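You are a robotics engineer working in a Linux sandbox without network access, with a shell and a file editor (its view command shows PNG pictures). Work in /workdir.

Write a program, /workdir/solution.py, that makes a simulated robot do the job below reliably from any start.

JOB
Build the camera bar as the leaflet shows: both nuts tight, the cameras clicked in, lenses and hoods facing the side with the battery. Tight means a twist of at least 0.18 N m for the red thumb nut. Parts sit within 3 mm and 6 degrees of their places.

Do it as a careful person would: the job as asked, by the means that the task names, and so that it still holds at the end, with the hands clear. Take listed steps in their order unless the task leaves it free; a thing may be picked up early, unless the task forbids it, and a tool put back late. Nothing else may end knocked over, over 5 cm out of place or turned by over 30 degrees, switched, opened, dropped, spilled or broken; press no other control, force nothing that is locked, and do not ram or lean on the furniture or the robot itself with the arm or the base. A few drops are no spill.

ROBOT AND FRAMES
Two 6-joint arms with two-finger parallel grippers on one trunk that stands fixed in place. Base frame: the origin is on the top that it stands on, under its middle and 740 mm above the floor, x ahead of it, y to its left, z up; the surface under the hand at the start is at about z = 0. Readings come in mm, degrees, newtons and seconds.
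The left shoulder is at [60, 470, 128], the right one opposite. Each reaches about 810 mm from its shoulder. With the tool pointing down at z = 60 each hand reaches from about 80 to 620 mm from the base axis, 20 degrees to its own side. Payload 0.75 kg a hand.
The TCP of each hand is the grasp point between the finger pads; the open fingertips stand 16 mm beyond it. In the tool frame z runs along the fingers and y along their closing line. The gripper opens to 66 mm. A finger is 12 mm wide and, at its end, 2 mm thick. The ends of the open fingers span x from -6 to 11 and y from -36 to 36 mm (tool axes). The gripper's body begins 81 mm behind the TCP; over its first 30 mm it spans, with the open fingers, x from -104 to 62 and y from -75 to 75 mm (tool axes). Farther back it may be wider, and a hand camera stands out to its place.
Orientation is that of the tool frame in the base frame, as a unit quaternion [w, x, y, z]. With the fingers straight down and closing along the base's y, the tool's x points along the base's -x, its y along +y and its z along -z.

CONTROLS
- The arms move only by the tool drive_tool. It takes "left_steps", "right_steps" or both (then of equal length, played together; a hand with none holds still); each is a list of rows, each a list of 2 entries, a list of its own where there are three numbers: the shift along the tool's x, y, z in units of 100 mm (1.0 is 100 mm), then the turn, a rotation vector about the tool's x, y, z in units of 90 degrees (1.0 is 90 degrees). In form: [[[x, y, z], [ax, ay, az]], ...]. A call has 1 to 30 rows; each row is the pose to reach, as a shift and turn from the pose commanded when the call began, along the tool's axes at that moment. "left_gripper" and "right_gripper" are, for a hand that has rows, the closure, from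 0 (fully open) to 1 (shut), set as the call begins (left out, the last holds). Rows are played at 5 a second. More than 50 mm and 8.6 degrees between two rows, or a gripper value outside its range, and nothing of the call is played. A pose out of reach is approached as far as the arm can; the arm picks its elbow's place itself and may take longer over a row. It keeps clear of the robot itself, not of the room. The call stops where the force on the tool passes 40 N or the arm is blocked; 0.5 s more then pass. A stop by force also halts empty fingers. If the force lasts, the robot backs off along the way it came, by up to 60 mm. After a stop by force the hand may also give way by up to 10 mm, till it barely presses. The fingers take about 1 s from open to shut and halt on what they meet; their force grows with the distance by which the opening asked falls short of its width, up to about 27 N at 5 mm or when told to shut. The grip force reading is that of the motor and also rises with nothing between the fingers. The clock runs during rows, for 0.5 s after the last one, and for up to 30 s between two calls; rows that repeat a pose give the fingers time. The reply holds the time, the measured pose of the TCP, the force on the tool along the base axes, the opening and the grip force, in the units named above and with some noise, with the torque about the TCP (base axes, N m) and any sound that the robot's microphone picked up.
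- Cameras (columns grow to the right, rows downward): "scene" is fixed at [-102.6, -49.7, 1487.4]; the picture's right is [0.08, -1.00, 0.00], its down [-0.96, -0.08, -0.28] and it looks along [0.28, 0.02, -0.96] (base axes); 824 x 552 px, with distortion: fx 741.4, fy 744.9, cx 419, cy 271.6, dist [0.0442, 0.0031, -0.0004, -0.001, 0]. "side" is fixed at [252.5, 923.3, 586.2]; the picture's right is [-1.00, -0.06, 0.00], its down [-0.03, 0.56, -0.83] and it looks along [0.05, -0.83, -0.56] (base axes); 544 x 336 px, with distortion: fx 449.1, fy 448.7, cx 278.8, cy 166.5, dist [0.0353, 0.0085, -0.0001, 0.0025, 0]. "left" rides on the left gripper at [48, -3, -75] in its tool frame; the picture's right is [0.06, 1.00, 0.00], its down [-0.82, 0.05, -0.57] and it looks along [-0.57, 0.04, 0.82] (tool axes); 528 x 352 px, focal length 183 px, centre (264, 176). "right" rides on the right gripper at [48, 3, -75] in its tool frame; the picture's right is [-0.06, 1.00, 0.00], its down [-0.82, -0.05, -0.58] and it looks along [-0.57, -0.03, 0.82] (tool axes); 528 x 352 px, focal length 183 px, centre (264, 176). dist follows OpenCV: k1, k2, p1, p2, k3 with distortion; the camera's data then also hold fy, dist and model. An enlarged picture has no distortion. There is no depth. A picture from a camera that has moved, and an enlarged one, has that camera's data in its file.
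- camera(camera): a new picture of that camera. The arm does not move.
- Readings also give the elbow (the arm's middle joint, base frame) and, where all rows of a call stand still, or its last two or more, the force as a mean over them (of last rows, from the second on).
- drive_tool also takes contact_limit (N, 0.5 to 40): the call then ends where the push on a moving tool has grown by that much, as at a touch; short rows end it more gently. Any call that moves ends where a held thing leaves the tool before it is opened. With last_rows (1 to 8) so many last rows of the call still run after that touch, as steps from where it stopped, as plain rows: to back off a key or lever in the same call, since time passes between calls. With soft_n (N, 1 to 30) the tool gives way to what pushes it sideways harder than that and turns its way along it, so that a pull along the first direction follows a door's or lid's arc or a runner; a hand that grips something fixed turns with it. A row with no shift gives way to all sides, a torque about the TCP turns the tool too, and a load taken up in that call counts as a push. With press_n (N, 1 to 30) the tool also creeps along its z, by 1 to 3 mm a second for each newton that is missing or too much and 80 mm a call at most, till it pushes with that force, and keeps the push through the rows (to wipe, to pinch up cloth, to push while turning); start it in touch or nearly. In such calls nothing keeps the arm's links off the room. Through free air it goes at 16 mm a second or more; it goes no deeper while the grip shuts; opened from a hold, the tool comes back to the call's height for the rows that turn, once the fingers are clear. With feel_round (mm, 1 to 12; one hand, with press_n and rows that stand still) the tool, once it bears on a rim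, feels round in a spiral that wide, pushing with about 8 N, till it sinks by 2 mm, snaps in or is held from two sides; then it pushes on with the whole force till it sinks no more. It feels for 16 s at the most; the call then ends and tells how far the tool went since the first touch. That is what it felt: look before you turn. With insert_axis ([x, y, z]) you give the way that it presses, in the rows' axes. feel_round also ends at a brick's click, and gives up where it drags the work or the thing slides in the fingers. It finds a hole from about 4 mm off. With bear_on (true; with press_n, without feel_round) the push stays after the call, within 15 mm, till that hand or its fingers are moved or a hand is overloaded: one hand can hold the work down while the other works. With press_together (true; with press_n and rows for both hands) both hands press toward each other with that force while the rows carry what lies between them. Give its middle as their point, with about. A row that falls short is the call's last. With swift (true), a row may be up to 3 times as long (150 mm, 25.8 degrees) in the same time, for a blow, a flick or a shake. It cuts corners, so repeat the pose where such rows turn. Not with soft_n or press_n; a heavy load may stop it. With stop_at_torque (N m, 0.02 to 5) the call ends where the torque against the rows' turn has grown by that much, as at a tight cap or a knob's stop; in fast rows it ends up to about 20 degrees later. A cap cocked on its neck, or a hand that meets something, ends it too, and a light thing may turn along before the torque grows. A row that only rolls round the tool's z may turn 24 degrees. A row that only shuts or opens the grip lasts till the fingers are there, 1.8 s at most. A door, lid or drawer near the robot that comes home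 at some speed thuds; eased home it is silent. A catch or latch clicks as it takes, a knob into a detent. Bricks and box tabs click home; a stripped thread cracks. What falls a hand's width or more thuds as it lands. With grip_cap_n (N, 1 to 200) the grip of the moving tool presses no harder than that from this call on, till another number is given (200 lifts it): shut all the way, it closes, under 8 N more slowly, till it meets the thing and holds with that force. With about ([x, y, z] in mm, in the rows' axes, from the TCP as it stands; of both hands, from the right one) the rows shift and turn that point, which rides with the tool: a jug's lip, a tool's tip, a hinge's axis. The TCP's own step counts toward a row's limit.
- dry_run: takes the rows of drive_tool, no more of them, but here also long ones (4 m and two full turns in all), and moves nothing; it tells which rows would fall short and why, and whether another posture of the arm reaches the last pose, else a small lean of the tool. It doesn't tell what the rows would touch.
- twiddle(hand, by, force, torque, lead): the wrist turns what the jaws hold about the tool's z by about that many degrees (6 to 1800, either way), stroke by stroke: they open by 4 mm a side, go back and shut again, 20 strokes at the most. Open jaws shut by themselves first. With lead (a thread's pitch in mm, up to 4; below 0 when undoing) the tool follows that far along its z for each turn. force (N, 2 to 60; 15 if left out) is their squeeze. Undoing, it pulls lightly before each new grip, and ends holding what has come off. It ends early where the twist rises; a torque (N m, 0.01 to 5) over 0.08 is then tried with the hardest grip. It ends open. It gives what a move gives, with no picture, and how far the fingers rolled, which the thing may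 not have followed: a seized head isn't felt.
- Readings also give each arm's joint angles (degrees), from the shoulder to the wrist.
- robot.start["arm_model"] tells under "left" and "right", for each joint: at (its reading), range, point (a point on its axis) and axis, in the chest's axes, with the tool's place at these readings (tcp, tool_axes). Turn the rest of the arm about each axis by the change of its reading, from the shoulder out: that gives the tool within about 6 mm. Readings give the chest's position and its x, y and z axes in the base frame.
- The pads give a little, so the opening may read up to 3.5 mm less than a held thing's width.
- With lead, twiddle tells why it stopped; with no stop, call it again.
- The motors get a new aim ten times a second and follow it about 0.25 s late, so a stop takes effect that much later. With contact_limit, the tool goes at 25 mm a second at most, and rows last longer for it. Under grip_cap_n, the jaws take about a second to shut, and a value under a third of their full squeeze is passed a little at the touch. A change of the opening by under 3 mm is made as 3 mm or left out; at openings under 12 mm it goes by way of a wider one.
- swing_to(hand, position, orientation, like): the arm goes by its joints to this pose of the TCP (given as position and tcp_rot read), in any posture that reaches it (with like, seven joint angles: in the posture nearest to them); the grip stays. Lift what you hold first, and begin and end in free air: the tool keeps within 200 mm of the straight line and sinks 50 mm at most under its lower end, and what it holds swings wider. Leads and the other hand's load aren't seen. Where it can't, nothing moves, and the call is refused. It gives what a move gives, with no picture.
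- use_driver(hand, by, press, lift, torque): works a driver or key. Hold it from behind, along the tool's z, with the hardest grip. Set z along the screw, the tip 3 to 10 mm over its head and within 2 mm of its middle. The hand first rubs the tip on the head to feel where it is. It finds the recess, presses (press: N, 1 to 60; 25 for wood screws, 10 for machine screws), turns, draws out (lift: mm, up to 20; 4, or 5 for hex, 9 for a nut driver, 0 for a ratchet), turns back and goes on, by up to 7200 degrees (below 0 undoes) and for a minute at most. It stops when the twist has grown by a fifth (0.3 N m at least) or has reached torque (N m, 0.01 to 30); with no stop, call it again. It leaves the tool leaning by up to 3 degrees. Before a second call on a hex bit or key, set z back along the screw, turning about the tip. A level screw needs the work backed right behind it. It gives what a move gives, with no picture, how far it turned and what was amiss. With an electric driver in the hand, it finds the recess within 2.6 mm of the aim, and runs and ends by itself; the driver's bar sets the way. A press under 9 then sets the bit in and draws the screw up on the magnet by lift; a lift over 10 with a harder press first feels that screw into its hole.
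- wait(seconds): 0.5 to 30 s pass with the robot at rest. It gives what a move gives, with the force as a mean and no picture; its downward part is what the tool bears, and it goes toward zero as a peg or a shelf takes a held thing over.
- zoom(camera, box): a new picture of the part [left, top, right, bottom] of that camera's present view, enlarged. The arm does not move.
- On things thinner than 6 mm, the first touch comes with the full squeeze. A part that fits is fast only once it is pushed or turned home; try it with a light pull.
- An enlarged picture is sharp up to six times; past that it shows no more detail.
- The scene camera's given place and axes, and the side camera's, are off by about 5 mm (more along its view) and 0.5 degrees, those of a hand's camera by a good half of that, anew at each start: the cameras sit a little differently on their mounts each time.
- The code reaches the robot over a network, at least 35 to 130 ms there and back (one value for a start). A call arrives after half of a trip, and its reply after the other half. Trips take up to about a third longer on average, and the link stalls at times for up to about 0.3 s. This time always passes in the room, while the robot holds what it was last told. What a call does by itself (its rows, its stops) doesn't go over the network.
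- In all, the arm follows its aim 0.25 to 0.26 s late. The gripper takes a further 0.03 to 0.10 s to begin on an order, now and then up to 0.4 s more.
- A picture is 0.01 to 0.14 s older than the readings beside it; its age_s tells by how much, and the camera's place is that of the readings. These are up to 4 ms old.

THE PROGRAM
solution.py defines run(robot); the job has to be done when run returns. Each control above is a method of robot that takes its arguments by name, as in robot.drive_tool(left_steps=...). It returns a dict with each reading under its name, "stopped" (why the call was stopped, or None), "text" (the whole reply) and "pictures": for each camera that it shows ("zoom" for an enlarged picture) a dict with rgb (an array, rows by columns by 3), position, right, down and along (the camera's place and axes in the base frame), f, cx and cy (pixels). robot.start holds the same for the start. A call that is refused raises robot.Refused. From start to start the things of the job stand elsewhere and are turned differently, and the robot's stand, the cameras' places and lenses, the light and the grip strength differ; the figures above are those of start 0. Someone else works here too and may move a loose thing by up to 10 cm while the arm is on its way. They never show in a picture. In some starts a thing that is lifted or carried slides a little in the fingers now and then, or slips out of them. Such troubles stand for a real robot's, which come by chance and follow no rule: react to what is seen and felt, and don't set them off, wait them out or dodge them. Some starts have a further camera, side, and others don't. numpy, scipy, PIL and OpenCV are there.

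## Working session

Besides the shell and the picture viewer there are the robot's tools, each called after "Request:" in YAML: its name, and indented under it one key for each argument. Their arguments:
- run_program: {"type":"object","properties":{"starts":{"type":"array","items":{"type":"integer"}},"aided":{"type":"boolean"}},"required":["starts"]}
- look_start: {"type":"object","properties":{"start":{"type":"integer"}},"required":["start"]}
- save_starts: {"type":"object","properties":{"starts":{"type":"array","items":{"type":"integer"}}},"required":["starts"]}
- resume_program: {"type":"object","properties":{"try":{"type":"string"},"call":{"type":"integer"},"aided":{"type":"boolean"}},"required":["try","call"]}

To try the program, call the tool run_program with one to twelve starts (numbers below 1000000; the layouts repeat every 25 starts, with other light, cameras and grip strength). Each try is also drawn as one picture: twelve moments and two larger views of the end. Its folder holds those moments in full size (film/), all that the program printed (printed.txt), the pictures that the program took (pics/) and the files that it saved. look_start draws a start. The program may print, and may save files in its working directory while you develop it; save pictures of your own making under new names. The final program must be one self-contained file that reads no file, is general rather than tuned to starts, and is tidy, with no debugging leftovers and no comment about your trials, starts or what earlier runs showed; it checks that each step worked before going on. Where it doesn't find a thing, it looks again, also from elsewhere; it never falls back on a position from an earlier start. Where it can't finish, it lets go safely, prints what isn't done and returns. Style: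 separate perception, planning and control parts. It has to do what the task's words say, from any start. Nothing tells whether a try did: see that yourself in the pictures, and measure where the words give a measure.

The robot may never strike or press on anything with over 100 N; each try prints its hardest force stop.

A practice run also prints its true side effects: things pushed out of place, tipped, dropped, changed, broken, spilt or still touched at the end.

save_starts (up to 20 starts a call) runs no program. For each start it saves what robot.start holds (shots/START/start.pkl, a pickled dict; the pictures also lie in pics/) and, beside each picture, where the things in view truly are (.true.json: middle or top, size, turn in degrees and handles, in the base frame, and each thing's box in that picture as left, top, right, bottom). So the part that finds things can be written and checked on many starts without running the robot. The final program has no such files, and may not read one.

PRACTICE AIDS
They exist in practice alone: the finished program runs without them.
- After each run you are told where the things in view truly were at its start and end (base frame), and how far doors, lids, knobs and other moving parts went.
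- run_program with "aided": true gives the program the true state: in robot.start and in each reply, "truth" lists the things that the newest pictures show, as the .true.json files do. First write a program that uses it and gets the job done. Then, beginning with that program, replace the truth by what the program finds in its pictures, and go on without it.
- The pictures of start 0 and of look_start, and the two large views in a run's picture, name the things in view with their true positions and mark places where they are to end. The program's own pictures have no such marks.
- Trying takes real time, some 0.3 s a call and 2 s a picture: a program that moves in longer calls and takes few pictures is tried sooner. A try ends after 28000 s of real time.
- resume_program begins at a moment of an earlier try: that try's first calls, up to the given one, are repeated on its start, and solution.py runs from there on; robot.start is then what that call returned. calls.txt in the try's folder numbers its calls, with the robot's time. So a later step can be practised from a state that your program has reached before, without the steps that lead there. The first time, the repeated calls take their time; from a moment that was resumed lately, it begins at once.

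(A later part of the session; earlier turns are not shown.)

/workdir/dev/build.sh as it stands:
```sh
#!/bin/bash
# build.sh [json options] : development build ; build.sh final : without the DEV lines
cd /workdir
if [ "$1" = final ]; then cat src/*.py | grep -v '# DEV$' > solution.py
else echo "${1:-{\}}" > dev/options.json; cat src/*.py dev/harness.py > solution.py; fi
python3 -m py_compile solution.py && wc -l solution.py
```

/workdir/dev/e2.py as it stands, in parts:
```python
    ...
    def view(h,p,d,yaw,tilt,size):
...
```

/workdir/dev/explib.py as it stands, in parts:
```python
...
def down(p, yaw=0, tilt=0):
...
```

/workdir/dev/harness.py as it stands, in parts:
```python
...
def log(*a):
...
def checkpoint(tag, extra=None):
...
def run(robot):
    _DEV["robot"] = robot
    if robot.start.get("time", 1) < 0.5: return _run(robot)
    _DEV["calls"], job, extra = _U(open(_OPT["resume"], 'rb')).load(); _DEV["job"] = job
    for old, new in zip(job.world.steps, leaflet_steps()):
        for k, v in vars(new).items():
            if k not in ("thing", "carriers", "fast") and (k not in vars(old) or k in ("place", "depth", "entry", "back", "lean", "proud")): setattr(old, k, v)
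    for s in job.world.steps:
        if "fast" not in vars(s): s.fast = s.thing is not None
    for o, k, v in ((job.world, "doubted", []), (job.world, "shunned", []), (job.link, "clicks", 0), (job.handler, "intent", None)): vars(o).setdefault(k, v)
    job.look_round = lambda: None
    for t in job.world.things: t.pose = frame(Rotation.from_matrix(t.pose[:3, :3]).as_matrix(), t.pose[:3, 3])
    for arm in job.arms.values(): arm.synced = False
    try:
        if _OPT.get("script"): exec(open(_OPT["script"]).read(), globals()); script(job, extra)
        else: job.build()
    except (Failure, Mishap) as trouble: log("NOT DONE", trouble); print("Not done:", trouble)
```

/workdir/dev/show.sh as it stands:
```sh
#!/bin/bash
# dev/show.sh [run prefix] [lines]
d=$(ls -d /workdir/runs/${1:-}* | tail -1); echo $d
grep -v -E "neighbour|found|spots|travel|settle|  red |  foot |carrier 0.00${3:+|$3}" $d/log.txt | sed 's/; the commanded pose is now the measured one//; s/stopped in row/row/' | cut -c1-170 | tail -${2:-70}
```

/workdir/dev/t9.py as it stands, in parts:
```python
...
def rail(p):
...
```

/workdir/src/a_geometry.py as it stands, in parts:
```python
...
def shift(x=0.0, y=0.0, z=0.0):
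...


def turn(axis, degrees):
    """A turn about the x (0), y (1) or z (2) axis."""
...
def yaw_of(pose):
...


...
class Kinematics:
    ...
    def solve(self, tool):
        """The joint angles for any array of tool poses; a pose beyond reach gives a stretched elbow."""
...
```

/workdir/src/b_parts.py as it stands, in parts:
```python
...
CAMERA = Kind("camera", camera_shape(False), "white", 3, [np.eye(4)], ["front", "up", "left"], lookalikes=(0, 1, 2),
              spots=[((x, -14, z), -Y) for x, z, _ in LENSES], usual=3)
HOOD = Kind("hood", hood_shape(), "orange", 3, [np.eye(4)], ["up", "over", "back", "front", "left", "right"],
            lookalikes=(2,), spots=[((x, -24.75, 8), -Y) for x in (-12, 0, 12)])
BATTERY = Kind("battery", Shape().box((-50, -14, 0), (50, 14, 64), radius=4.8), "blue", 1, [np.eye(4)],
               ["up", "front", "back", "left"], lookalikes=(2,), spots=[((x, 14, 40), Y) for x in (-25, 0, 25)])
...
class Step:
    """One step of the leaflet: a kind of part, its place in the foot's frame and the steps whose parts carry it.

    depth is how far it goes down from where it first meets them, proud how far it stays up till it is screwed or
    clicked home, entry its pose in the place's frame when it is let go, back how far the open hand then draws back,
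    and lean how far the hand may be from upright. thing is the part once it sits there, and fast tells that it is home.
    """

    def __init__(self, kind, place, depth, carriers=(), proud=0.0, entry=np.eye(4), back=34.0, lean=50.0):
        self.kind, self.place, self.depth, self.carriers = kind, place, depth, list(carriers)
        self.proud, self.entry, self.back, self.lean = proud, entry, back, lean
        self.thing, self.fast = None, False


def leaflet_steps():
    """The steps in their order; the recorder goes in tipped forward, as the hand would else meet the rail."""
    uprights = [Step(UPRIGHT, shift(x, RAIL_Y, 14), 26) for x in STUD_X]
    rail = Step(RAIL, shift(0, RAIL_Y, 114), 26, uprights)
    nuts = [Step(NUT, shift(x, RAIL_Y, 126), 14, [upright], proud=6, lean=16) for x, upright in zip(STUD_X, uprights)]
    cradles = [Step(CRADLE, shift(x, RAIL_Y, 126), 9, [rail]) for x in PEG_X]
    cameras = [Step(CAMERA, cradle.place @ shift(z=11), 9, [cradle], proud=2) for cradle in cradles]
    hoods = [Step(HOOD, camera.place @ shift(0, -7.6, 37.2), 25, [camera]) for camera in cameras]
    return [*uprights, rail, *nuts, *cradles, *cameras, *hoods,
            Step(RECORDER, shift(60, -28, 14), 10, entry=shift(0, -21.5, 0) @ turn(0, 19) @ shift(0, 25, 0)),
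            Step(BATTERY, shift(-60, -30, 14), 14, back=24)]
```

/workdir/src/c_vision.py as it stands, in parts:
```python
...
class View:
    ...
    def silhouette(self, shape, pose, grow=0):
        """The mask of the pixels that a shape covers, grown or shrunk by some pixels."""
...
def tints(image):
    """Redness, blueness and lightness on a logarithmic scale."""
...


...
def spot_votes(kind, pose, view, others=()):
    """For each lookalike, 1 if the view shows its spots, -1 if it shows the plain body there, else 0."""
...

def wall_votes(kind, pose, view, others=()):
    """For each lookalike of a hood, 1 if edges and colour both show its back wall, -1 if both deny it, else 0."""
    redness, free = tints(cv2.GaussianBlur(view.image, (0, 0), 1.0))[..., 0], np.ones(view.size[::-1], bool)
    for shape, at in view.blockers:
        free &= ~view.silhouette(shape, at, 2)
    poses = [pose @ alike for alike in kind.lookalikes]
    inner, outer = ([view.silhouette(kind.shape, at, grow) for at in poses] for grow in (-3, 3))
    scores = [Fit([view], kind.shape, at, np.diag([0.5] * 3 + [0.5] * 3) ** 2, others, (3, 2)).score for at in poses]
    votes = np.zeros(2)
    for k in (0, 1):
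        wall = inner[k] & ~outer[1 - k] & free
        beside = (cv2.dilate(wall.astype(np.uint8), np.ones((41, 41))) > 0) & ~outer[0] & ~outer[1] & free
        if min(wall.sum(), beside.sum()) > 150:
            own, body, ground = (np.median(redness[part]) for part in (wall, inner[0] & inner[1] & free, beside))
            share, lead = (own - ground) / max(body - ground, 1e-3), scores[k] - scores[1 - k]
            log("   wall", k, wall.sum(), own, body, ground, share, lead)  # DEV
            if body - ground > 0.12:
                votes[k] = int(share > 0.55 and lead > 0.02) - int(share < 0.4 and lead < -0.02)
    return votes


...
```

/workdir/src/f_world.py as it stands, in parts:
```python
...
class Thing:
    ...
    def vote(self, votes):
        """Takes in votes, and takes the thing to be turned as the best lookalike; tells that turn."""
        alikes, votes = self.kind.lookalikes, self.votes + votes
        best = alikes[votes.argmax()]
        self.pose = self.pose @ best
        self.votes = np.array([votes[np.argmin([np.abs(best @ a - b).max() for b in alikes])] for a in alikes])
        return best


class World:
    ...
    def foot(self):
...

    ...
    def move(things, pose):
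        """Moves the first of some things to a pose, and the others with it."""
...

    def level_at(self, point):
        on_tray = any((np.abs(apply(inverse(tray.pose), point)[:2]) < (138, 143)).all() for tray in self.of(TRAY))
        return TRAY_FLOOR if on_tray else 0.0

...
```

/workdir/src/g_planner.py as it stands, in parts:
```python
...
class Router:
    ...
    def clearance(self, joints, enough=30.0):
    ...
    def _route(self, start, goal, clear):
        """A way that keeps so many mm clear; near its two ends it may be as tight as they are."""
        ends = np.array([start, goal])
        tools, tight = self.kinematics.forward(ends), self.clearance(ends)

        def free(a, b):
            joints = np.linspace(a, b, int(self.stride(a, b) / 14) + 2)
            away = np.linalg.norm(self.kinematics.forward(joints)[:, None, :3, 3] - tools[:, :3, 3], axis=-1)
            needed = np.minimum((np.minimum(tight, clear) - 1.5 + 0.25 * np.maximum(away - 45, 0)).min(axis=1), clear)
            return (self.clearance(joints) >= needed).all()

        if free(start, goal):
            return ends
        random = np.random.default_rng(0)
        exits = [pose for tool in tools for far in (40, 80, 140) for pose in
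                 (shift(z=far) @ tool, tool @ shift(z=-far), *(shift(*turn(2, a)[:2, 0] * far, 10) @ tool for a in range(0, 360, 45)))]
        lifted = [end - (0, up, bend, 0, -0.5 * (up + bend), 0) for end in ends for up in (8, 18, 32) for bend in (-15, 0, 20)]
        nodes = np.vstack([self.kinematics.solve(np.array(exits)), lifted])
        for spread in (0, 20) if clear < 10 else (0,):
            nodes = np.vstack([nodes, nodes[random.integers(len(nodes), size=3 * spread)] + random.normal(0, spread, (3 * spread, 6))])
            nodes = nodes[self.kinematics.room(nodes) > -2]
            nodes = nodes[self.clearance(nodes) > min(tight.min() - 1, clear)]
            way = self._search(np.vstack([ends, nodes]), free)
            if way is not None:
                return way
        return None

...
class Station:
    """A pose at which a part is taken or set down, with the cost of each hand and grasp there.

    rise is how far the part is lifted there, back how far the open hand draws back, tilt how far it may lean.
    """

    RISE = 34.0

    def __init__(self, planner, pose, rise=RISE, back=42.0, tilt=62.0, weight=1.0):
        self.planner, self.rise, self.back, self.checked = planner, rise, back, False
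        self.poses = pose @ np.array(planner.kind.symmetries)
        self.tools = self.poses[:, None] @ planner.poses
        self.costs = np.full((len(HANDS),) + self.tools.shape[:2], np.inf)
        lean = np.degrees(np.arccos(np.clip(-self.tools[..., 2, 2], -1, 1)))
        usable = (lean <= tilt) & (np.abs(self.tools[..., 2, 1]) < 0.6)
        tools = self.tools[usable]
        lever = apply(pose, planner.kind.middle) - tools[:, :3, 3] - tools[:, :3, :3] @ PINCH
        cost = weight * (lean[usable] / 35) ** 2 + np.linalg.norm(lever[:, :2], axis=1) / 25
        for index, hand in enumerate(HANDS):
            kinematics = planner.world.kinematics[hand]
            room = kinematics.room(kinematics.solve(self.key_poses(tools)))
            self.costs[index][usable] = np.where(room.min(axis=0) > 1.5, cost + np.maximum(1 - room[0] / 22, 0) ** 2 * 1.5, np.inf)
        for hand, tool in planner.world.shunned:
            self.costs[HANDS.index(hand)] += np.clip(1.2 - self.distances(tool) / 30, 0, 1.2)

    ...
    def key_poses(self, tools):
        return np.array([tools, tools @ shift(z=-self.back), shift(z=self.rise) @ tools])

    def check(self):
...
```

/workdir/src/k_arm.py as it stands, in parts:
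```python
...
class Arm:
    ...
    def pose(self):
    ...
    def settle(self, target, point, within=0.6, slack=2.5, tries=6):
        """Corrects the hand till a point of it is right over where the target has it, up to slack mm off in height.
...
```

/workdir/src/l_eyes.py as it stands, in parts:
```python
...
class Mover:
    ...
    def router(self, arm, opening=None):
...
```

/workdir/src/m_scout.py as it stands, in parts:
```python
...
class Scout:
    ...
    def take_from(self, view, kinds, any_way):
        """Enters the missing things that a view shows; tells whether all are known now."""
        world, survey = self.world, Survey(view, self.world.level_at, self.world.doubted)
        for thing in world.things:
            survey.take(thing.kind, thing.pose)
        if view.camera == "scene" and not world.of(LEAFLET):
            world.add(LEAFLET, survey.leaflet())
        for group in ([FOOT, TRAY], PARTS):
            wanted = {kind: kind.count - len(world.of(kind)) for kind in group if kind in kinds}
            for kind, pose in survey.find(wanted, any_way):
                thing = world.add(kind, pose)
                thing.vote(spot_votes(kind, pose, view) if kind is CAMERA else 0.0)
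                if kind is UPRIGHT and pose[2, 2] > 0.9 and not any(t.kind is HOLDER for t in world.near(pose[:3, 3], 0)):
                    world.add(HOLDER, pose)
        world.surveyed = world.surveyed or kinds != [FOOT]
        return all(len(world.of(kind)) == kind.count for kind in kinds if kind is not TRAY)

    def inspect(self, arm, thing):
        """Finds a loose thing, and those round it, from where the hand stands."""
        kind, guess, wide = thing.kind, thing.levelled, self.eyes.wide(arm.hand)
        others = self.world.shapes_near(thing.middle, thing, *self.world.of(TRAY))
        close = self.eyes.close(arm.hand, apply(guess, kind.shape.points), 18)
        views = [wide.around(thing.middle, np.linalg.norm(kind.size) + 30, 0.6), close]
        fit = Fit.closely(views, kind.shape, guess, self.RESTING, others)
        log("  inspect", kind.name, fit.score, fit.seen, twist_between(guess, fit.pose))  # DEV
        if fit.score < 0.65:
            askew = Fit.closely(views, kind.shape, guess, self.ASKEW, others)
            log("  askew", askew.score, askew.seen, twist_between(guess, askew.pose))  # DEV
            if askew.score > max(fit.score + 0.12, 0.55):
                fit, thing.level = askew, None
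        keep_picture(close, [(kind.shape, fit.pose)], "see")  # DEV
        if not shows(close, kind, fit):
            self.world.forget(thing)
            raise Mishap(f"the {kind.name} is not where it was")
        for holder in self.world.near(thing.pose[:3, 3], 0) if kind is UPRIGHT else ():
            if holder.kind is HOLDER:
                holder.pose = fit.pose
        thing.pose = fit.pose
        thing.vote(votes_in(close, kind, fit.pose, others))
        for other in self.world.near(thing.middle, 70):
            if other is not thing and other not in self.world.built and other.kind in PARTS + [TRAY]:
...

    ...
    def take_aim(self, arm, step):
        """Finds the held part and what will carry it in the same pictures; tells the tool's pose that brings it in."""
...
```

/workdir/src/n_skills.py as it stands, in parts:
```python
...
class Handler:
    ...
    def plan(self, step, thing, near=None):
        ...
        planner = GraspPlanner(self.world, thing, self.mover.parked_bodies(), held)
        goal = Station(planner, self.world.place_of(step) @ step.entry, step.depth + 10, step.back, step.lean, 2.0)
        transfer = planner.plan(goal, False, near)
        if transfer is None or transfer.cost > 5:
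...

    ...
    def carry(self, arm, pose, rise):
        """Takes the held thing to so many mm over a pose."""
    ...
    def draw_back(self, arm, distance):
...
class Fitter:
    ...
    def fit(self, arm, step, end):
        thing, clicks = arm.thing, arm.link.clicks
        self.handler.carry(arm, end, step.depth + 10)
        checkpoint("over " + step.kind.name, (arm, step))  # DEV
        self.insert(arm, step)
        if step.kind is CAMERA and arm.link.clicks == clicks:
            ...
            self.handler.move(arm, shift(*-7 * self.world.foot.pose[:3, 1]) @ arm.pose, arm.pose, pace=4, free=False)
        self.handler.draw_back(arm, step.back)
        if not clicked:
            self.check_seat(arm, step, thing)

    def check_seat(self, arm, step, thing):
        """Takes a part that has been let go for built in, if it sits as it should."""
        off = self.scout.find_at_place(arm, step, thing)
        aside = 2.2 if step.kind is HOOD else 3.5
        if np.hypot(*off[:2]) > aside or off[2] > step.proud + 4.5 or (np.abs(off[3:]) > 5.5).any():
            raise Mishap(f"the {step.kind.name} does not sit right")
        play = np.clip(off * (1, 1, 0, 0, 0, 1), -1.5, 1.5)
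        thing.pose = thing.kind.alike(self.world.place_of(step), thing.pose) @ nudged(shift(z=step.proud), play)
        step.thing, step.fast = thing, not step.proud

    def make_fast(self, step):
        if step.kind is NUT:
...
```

```bash
cd /workdir; dev/show.sh 025 400 'refine|review' | cut -c1-150 | head -100; grep -E "spots|travel.*None" runs/025_start3/log.txt | head -20;  ls runs/025_start3/state | tr '\n' ' '
```

```text
/workdir/runs/025_start3
 826 == checkpoint hood sim 1709 s, real 291 s, cpu 1 s
 826   plan hood [159.5 -299.22 13.38] right cost 0.6 last tilt 10/9 end [208 -122 174] w 58.8
 831   inspect hood 0.69 142.13 [0.33 0.2 0.23 -0.4 0.86 0.17]
 831    wall 0 5090 0.35 0.57 0.26 0.29 0.04
 831   plan hood [160.03 -298.93 13.73] right cost 0.8 last tilt 10/9 end [208 -122 174] w 58.8
 834   inspect hood 0.69 141.42 [-0.08 -0.01 0.18 -0.39 0.86 -0.12]
 834    wall 0 6073 0.36 0.57 0.27 0.29 0.04
 837   grip 58.00 58.80 [-0.33 -0.07 -0.24 -0.08 0.19 0.21]
 840   held 0.64 141.30 [-2.47 0.07 1.55 0.47 -1.15 0.24]
 840    wall 0 10429 0.24 0.58 0.23 0.02 -0.01
 842   shown 0.66 [-0.29 1.72 2.59 -1.74 -0.74 0.19]
 842    wall 1 19411 0.53 0.64 0.05 0.81 0.11
 842   plan hood [275.44 -91.48 378.12] right cost 0.6 last tilt -/9 end [208 -122 174] w 58.8
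 844 == checkpoint over hood sim 1750 s, real 334 s, cpu 3 s
 846   held 0.74 178.46 [0.47 0.01 -0.73 -0.04 2.31 -0.05]
 846   build 0.72 427.76 [0.13 0.11 0.16 -0.1 -0.04 -0.04]
 846   line up 2.84 2.57
 849   held 0.73 172.97 [0.01 0.03 0.09 -0.23 -0.05 -0.15]
 849   build 0.74 417.16 [0.17 -0.22 -0.09 -0 -0.02 -0.03]
 849   line up 0.86 0.37
 854   landed [0 0] [-0.8 -0.47 -5.16] [2.7 8.5 3.4]
 857   held 0.77 148.90 [-0.13 0.02 0.05 0.18 -0.08 0.14]
 857   build 0.72 390.72 [0.25 0.06 0 -0.14 0.02 -0.21]
 857   down [0.43 -0.75 0.41 0.85 -0.03 -0.3] [1.6 6.9 7.4]
 861   build 0.70 417.87 [0 -0.26 -0.31 0.15 0.05 0.06]
 861   seat 0.75 148.27 [-0.5 0.43 0.79 -0.93 -0.01 -0.2]
 861 == checkpoint recorder sim 1768 s, real 370 s, cpu 7 s
 861   plan recorder [251.08 203.86 18.02] left cost 0.7 last tilt 4/19 end [249 -60 22] w 50
 866   inspect recorder 0.83 95.17 [0.13 0.15 0.86 0.33 -0.09 0.01]
 866   plan recorder [251.19 203.93 18.86] left cost 0.8 last tilt 4/19 end [249 -60 22] w 50
 869   inspect recorder 0.83 93.87 [-0.18 0.28 0.75 0.36 -0.03 0.02]
 871   grip 49.20 50.00 [0.49 -0.65 0.27 -0.14 -0.1 0.23]
 874   held 0.80 76.55 [-1.5 -0.13 0.65 0.24 -0.58 0.02]
 875 == checkpoint over recorder sim 1798 s, real 399 s, cpu 9 s
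 877   held 0.82 78.73 [0.08 0.04 -0.45 -0.02 0.63 0.06]
 877   build 0.77 172.37 [-0.69 0.97 0.22 -0.15 -0.07 -0.08]
 877   line up 1.95 1.00
 884   landed [0 0] [-1.31 0.59 -7.31] [0.6 -2 1.4]
 887   held 0.81 72.89 [0.02 -0.24 -0.4 -0.07 0.54 -0.21]
 887   build 0.79 187.66 [-0.39 0.16 -0 0.03 -0.07 0.06]
 887   down [0.72 -0.11 0.32 -0.77 -0.5 0.46] [2 -1.6 16.3]
 892   build 0.78 231.55 [0.17 -0.58 -0.37 -0.13 0.19 -0.1]
 892   seat 0.79 56.85 [-0.14 -0.14 -0.57 -1.97 -1.86 -1.13]
 892 == checkpoint battery sim 1823 s, real 439 s, cpu 12 s
 892   plan battery [281.79 370.34 35.98] left cost 3.5 relay tilt 0/0 end [170 40 0] w 28
 895   inspect battery 0.86 82.91 [0.27 -0.57 1.68 0.03 0.06 0.01]
 895   plan battery [282.09 369.76 37.68] left cost 3.7 relay tilt 0/0 end [170 40 0] w 28
 898   inspect battery 0.86 84.17 [-0.17 0.37 1.08 0.1 0.32 0.03]
 902   grip 27.60 28.00 [-0.4 -0.06 -0.17 -0.11 -0.02 0.27]
 905   held 0.85 60.49 [-0.9 0.08 -0.38 -0.01 -0.36 -0.09]
 907   shown 0.86 [-1.49 4.38 -3.13 -0.03 0.1 0.21]
 907   plan battery [381.15 296.16 474.58] left cost 3.6 relay tilt -/0 end [170 40 0] w 28
 910   held 0.86 62.20 [0.06 -0.38 0.42 0.04 -0.02 0.23]
 916   inspect battery 0.86 85.17 [1.22 0.18 0.33 0.03 0.13 -0.01]
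 916   plan battery [172.22 41.23 32.33] right cost 0.5 last tilt 0/0 end [367 -38 14] w 28
 921   inspect battery 0.87 84.59 [0.26 -0.72 -0.63 0.01 -0.04 0.22]
 921   plan battery [172.46 40.5 31.37] right cost 0.6 last tilt 0/0 end [367 -38 14] w 28
 924   inspect battery 0.87 85.34 [0.36 -0.04 -0.23 -0 -0.06 0.05]
 928   grip 27.60 28.00 [0.07 -0.03 0.12 -0.02 -0.04 -0.1]
 931   held 0.86 62.68 [0.26 0.22 -0.2 0.01 -0.09 -0.04]
 931 MISHAP there is no way for the battery
 943 == checkpoint battery sim 1907 s, real 531 s, cpu 21 s
 943   plan battery [435.74 -423.85 805.29] right cost 4.1 relay tilt -/0 end [150 40 0] w 28
 943   plan battery [435.74 -423.85 805.29] right cost 4.1 relay tilt -/0 end [150 40 0] w 28
 947   held 0.86 62.56 [0.1 0.26 0.09 -0.32 0.08 0.03]
 953   inspect battery 0.87 84.19 [0.19 -0.54 -0.69 -0.03 0.08 0.05]
 953   plan battery [150.24 40.26 31.31] right cost 1.1 last tilt 0/0 end [367 -37 14] w 28
 957   inspect battery 0.86 78.94 [0.37 -0.34 0.05 0.05 -0.11 -0.11]
 957   plan battery [150.55 39.89 32.05] right cost 1.2 last tilt 0/0 end [367 -37 14] w 28
 960   inspect battery 0.86 83.96 [-0.07 0.16 0.06 -0.07 0.08 -0.01]
 964   grip 27.60 28.00 [-0.11 -0.67 -1.67 -0.08 -0.1 0.11]
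 967   held 0.86 69.32 [-1.51 0.2 0.26 0 0.13 0.02]
 967 MISHAP there is no way for the battery
 980 == checkpoint battery sim 1962 s, real 596 s, cpu 28 s
 980   plan battery [425.84 -424.28 811.71] right cost 5.0 relay tilt -/0 end [330 -320 4] w 28
 980   plan battery [425.84 -424.28 811.71] right cost 5.0 relay tilt -/0 end [330 -320 4] w 28
 983   held 0.81 66.61 [0.05 0.11 0.08 -0.08 0.23 -0]
 989   inspect battery 0.86 81.21 [0.72 0.5 0.48 -0.05 0.04 0.03]
 989   plan battery [331.96 -318.61 36.48] right cost 1.7 last tilt 0/0 end [367 -37 14] w 28
 992   inspect battery 0.86 81.66 [-0.03 0.18 0.79 -0.11 0 -0.02]
 992   plan battery [331.93 -318.37 36.79] right cost 1.7 last tilt 0/0 end [367 -37 14] w 28
 995   inspect battery 0.86 84.26 [0.14 -0.05 0.44 0.01 -0 -0.04]
 998   grip 27.60 28.00 [1 -0.09 0.4 -0.15 -0.1 0.03]
1001   held 0.86 60.59 [-1.36 0.16 0.11 -0.5 -0.45 -0.25]
1001 MISHAP there is no way for the battery
1013 == checkpoint battery sim 2013 s, real 656 s, cpu 37 s
1013   plan battery [445.52 -421.54 801.78] right cost 5.3 relay tilt -/0 end [370 -360 4] w 28
1013   plan battery [445.52 -421.54 801.78] right cost 5.3 relay tilt -/0 end [370 -360 4] w 28
1016   held 0.85 60.94 [-0.17 0.66 0.47 -0.53 -0.18 0.21]
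1022   inspect battery 0.86 84.71 [0.07 -0.37 0.08 0.06 -0.01 0.27]
1022   plan battery [370.53 -359.78 36.08] right cost 2.2 last tilt 0/0 end [367 -37 14] w 28
1025   inspect battery 0.86 81.18 [0.03 -0.08 0.44 0.05 -0.01 0.01]
1025   plan battery [370.55 -359.88 36.44] right cost 2.2 last tilt 0/0 end [367 -37 14] w 28
1028   inspect battery 0.86 84.01 [-0 -0.12 0.24 -0.01 -0.01 -0.06]
1032   grip 27.60 28.00 [-1.03 -0.24 -0.32 -0.1 0.23 -0.05]
1035   held 0.85 58.72 [-1.28 0.23 0.15 -0 0.21 0.09]
1035 MISHAP there is no way for the battery
1047 == checkpoint battery sim 2065 s, real 721 s, cpu 45 s
1047   plan battery [439.81 -423.65 805.63] right cost 3.0 last tilt -/0 end [367 -37 14] w 28
 907    spots battery 0 [2.76 2.77]
 931   travel right [55 38 57 -1 85 -133] None
 967   travel right [56 37 59 -1 83 47] None
1001   travel right [55 38 58 -1 83 -133] None
1035   travel right [56 37 59 -1 83 48] None
1047   travel right [56 37 59 -1 83 48] None
1057   travel right [56 37 59 -1 83 48] None
1067   travel right [56 37 59 -1 83 48] None
1013.pkl 1047.pkl 1057.pkl 1067.pkl 826.pkl 844.pkl 861.pkl 875.pkl 892.pkl 943.pkl 980.pkl 
```

```bash
cd /workdir; cat > dev/ed.py <<'E'
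def sub(p, old, new, n=1):
    p=p if '/' in p else 'src/'+p+'.py'
    s=open(p).read(); assert s.count(old)>=1, (p, old); open(p,'w').write(s.replace(old,new) if n==0 else s.replace(old,new,n))
def between(p, a, b, new):
    p=p if '/' in p else 'src/'+p+'.py'
    s=open(p).read(); i=s.index(a); j=s.index(b,i) if b else len(s); open(p,'w').write(s[:i]+new+s[j:])
E
python3 - <<'E'
exec(open('dev/ed.py').read())
between('c_vision','def wall_votes',None,'''def wall_votes(kind, pose, view):
    """For each lookalike of a hood, 1 if the view shows its back wall, -1 if it shows the background there, else 0."""
    redness, free = tints(cv2.GaussianBlur(view.image, (0, 0), 1.0))[..., 0], np.ones(view.size[::-1], bool)
    for shape, at in view.blockers:
        free &= ~view.silhouette(shape, at, 2)
    inner, outer = ([view.silhouette(kind.shape, pose @ alike, grow) for alike in kind.lookalikes] for grow in (-3, 3))
    votes = np.zeros(2)
    for k in (0, 1):
        wall, roof = inner[k] & ~outer[1 - k] & free, inner[0] & inner[1] & free
        beside = (cv2.dilate(wall.astype(np.uint8), np.ones((41, 41))) > 0) & ~outer[0] & ~outer[1] & free
        if min(wall.sum(), roof.sum(), beside.sum()) > 400:
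            own, body = (np.median(redness[part]) - np.median(redness[beside]) for part in (wall, roof))
            log("   wall", k, wall.sum(), own, body)  # DEV
            votes[k] = (body > 0.15) * (int(own > 0.7 * body) - int(own < 0.35 * body))
    return votes


def votes_in(view, kind, pose, others=()):
    """How well each of a kind's lookalikes suits a view."""
    return wall_votes(kind, pose, view) if kind is HOOD else spot_votes(kind, pose, view, others)
''')
sub('b_parts',''',
            lookalikes=(2,), spots=[((x, -24.75, 8), -Y) for x in (-12, 0, 12)])''',''',
            lookalikes=(2,), spots=[((x, -24.75, 8), -Y) for x in (-12, 0, 12)])''')
sub('f_world','''        alikes, votes = self.kind.lookalikes, self.votes + votes
        best = alikes[votes.argmax()]
''','''        alikes, votes = self.kind.lookalikes, self.votes + votes
        best, votes = alikes[votes.argmax()], np.maximum(votes - votes.max(), -2.5)
''')
sub('m_scout','thing.vote(votes_in(close, kind, fit.pose, others))','thing.vote(votes_in(close, kind, fit.pose, others) * (0.4 if kind is HOOD else 1.0))')
sub('m_scout','thing.vote(spot_votes(kind, pose, view) if kind is CAMERA else 0.0)','thing.vote(votes_in(view, kind, pose) * {CAMERA: 1.0, HOOD: 0.5}.get(kind, 0.0))')
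between('b_parts','    depth is how far','def leaflet_steps','''    depth is how far it goes down from where it first meets them, and proud how far it stays up till it is screwed
    or clicked home. entry is its pose in the place's frame when it is let go, and back how far the open hand then
    draws back. lean is how far the hand may be from upright, and gate how far in front of the place it comes down
    and leaves again. thing is the part once it sits there, and fast tells that it is home.
    """

    def __init__(self, kind, place, depth, carriers=(), proud=0.0, entry=np.eye(4), back=34.0, lean=50.0, gate=0.0):
        self.kind, self.place, self.depth, self.carriers = kind, place, depth, list(carriers)
        self.proud, self.entry, self.back, self.lean, self.gate = proud, entry, back, lean, gate
        self.thing, self.fast = None, False


''')
sub('b_parts','''    """The steps in their order; the recorder goes in tipped forward, as the hand would else meet the rail."""
''','''    """The steps in their order.

    The finished bar is in the hand's way for the last two: the recorder goes in tipped forward, and with the battery
    the hand passes between two cameras from the front.
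    """
''')
sub('b_parts','14, back=24)]','14, back=28, lean=62, gate=55)]')
sub('dev/harness.py','"lean", "proud")','"lean", "proud", "gate")')
sub('g_planner','''        exits = [pose for tool in tools for far in (40, 80, 140) for pose in
                 (shift(z=far) @ tool, tool @ shift(z=-far), *(shift(*turn(2, a)[:2, 0] * far, 10) @ tool for a in range(0, 360, 45)))]
''','''        exits = [shift(*far * way) @ tool for tool in tools for far in (45, 85, 145) for way in
                 (Z, -tool[:3, 2], *(turn(2, yaw_of(tool @ turn(2, 90)) + angle)[:3, 0] + 0.05 * Z for angle in range(0, 360, 45)))]
''')
sub('g_planner','''    rise is how far the part is lifted there, back how far the open hand draws back, tilt how far it may lean.
''','''    rise is how far the part is lifted there, back how far the open hand draws back, tilt how far it may lean,
    and gate a shift by which the lifted part comes in.
''')
sub('g_planner','''tilt=62.0, weight=1.0):
        self.planner, self.rise, self.back, self.checked = planner, rise, back, False
''','''tilt=62.0, weight=1.0, gate=np.eye(4)):
        self.planner, self.rise, self.back, self.gate, self.checked = planner, rise, back, gate, False
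''')
sub('g_planner','''        return np.array([tools, tools @ shift(z=-self.back), shift(z=self.rise) @ tools])
''','''        keys = [tools, tools @ shift(z=-self.back), shift(z=self.rise) @ tools]
        return np.array(keys + [self.gate @ key for key in keys[1:] if self.gate[:3, 3].any()])
''')
sub('f_world','''    def level_at(self''','''    def gate_of(self, step):
        """The shift from a step's place to where the hand comes down."""
        return shift(*-step.gate * self.foot.pose[:3, 1])

    def level_at(self''')
sub('n_skills','''step.depth + 10, step.back, step.lean, 2.0)
''','''step.depth + 10, step.back, step.lean, 2.0,
                       self.world.gate_of(step))
''')
sub('n_skills','''        self.handler.carry(arm, end, step.depth + 10)
        checkpoint("over " + step.kind.name, (arm, step))  # DEV
''','''        self.handler.carry(arm, self.world.gate_of(step) @ end, step.depth + 10)
        checkpoint("over " + step.kind.name, (arm, step))  # DEV
        if step.gate:
            self.pass_gate(arm, step)
''')
sub('n_skills','''        self.handler.draw_back(arm, step.back)
        if not clicked:
            self.check_seat(arm, step, thing)

''','''        self.handler.draw_back(arm, step.back)
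        if step.gate:
            self.handler.move(arm, self.world.gate_of(step) @ arm.pose, pace=6)
        if not clicked:
            self.check_seat(arm, step, thing)

    def pass_gate(self, arm, step):
        """Lines the hand up in front of the place, and takes it in slowly."""
        for _ in range(2):
            tool = shift(z=step.depth + 8) @ self.scout.take_aim(arm, step)
            arm.settle(self.world.gate_of(step) @ tool, -80 * Z)
        log("  gate", self.mover.router(arm).clearance(arm.kinematics.solve(np.array([tool, shift(z=-20) @ tool]))))  # DEV
        self.handler.move(arm, tool, pace=6)

''')
E
dev/build.sh '{"resume":"/workdir/runs/025_start3/state/892.pkl"}'
```

```text
2678 solution.py
```

Request:
resume_program:
  try: "025_start3"
  call: 892

```text
start 3: the program ran to its end; ended at 1954 s after 75 calls; force stops 0; side effects: none; picture: runs/026_start3/film.png
truly, at the start (base frame, mm): camera bar foot middle [316.0, -76.0, 20.0], turned -172.0 degrees; upright middle [390.0, 365.0, 67.0], turned -90.0 degrees; upright middle [390.0, 300.0, 67.0], turned -90.0 degrees; camera rail middle [462.0, 265.0, 15.0], turned -90.0 degrees; camera cradle middle [126.0, 46.0, 10.0], turned -82.0 degrees; sun hood middle [163.0, -299.0, 14.0], turned 107.0 degrees; camera cradle middle [435.0, -457.0, 14.0], turned -168.0 degrees; sun hood middle [365.0, -345.0, 18.0], turned -90.0 degrees; camera cradle middle [73.0, -250.0, 10.0], turned -146.0 degrees; sun hood middle [271.0, -358.0, 18.0], turned 166.0 degrees; bar battery middle [287.0, 370.0, 36.0], turned -106.0 degrees; green recorder middle [256.0, 204.0, 18.0], turned -92.0 degrees; red thumb nut middle [355.0, 213.0, 12.0], turned -161.0 degrees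; red thumb nut middle [214.0, 452.0, 8.0], turned -39.0 degrees; bar camera middle [560.0, -419.0, 14.0], turned -134.0 degrees; bar camera middle [454.0, -309.0, 18.0], turned -21.0 degrees
truly, at the end (base frame, mm): camera bar foot middle [316.0, -76.0, 20.0], turned -172.0 degrees; upright middle [266.0, -120.0, 77.0], turned -174.0 degrees; upright middle [377.0, -104.0, 77.0], turned 96.0 degrees; camera rail middle [322.0, -112.0, 124.0], turned 9.0 degrees; camera cradle middle [431.0, -95.0, 136.0], turned 6.0 degrees; sun hood middle [213.0, -120.0, 189.0], turned -172.0 degrees; camera cradle middle [214.0, -128.0, 136.0], turned 8.0 degrees; sun hood middle [430.0, -88.0, 189.0], turned -174.0 degrees; camera cradle middle [322.0, -112.0, 136.0], turned 11.0 degrees; sun hood middle [320.0, -105.0, 189.0], turned -168.0 degrees; bar battery middle [371.0, -38.0, 46.0], turned -81.0 degrees; green recorder middle [253.0, -57.0, 28.0], turned -172.0 degrees; red thumb nut middle [377.0, -104.0, 133.0], turned 84.0 degrees; red thumb nut middle [266.0, -120.0, 133.0], turned 7.0 degrees; bar camera middle [431.0, -95.0, 168.0], turned -174.0 degrees; bar camera middle [322.0, -112.0, 168.0], turned -169.0 degrees
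```

```bash
cd /workdir && dev/show.sh 026 400 'refine|review' | tail -80; wc -l src/*.py
```

```text
/workdir/runs/026_start3
 892 == checkpoint battery sim 1823 s, real 114 s, cpu 0 s
 892   plan battery [281.79 370.34 35.98] left cost 3.5 relay tilt 0/0 end [170 40 0] w 28
 896   inspect battery 0.86 83.00 [0.55 -0.65 1.78 0 -0.01 0.01]
 896   plan battery [282.33 369.69 37.78] left cost 3.7 relay tilt 0/0 end [170 40 0] w 28
 899   inspect battery 0.86 84.28 [-0.57 0.17 0.98 0.12 0.36 0.03]
 902   grip 27.60 28.00 [0.6 -0.02 0.52 0.02 -0.05 0.18]
 905   held 0.85 59.76 [-0.85 -0.02 -0.43 0.06 -0.27 -0.11]
 907   shown 0.85 [-0.56 4.22 -4.33 -0.58 -0.54 -0.22]
 907   plan battery [344.67 273.95 421.02] left cost 3.5 relay tilt -/0 end [170 40 0] w 28
 911   held 0.86 59.82 [-0.04 -0.24 0.47 0.08 -0.12 0.23]
 917   inspect battery 0.86 85.42 [1.34 0.27 0.47 0.02 0.11 -0.05]
 917   plan battery [171.44 40.54 32.47] right cost 0.5 last tilt 0/0 end [367 -38 14] w 28
 923   inspect battery 0.87 84.38 [0.52 -0.38 -0.46 0.01 -0.08 0.22]
 923   plan battery [171.91 40.15 31.54] right cost 0.6 last tilt 0/0 end [367 -38 14] w 28
 926   inspect battery 0.87 85.40 [0.1 0.28 -0.3 0.02 -0.11 0.07]
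 930   grip 27.60 28.00 [-0.04 -0.61 -2.46 -0.27 -0.01 0.24]
 933   held 0.86 64.33 [0.28 0.02 -0.08 0.06 0.03 0.11]
 935 == checkpoint over battery sim 1903 s, real 180 s, cpu 7 s
 937   held 0.86 63.45 [0.34 0.11 -0.2 -0.12 0.27 0.19]
 937   build 0.80 227.02 [0.82 -0.54 -0.38 -0.09 -0.04 -0.13]
 945   held 0.86 62.83 [0.12 0.12 -0.08 -0.11 0.06 -0.01]
 945   build 0.80 230.11 [-0.5 0.48 0.15 0 0.04 -0.01]
 948   gate [0.86 -12]
 951   held 0.86 64.68 [-0.22 0.07 0.09 0.03 -0.12 -0.05]
 951   build 0.72 121.04 [1.18 1.9 1.69 0.27 -0.31 -0.61]
 951   line up 3.11 0.98
 954   held 0.86 65.75 [0.13 -0.15 -0.09 0.08 0.04 -0]
 954   build 0.71 111.60 [-0.91 -1.18 0.17 0.15 0.06 1.1]
 954   line up 0.65 1.36
 957   landed [0 0] [-0.62 -0.91 -5.23] [-0.4 -0.3 3.1]
 960   held 0.86 66.16 [0.16 0.05 -0 -0 0.26 -0.13]
 960   build 0.80 127.66 [0.21 -0.33 -1.62 0.23 0.21 -0.92]
 960   down [-0.09 0.29 -0.04 -0.63 -0.23 0.93] [2.4 5.3 11.6]
 965   build 0.76 218.47 [-0.69 -0.33 0.14 -0.72 0.4 0.32]
 965   seat 0.82 36.03 [-0.02 -0.97 0.62 -0.64 0.13 0.23]
   363 src/a_geometry.py
   215 src/b_parts.py
   311 src/c_vision.py
    74 src/d_calibration.py
   169 src/e_survey.py
   129 src/f_world.py
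   277 src/g_planner.py
    65 src/h_vantage.py
   202 src/k_arm.py
   119 src/l_eyes.py
   262 src/m_scout.py
   346 src/n_skills.py
    71 src/z_job.py
  2603 total
```

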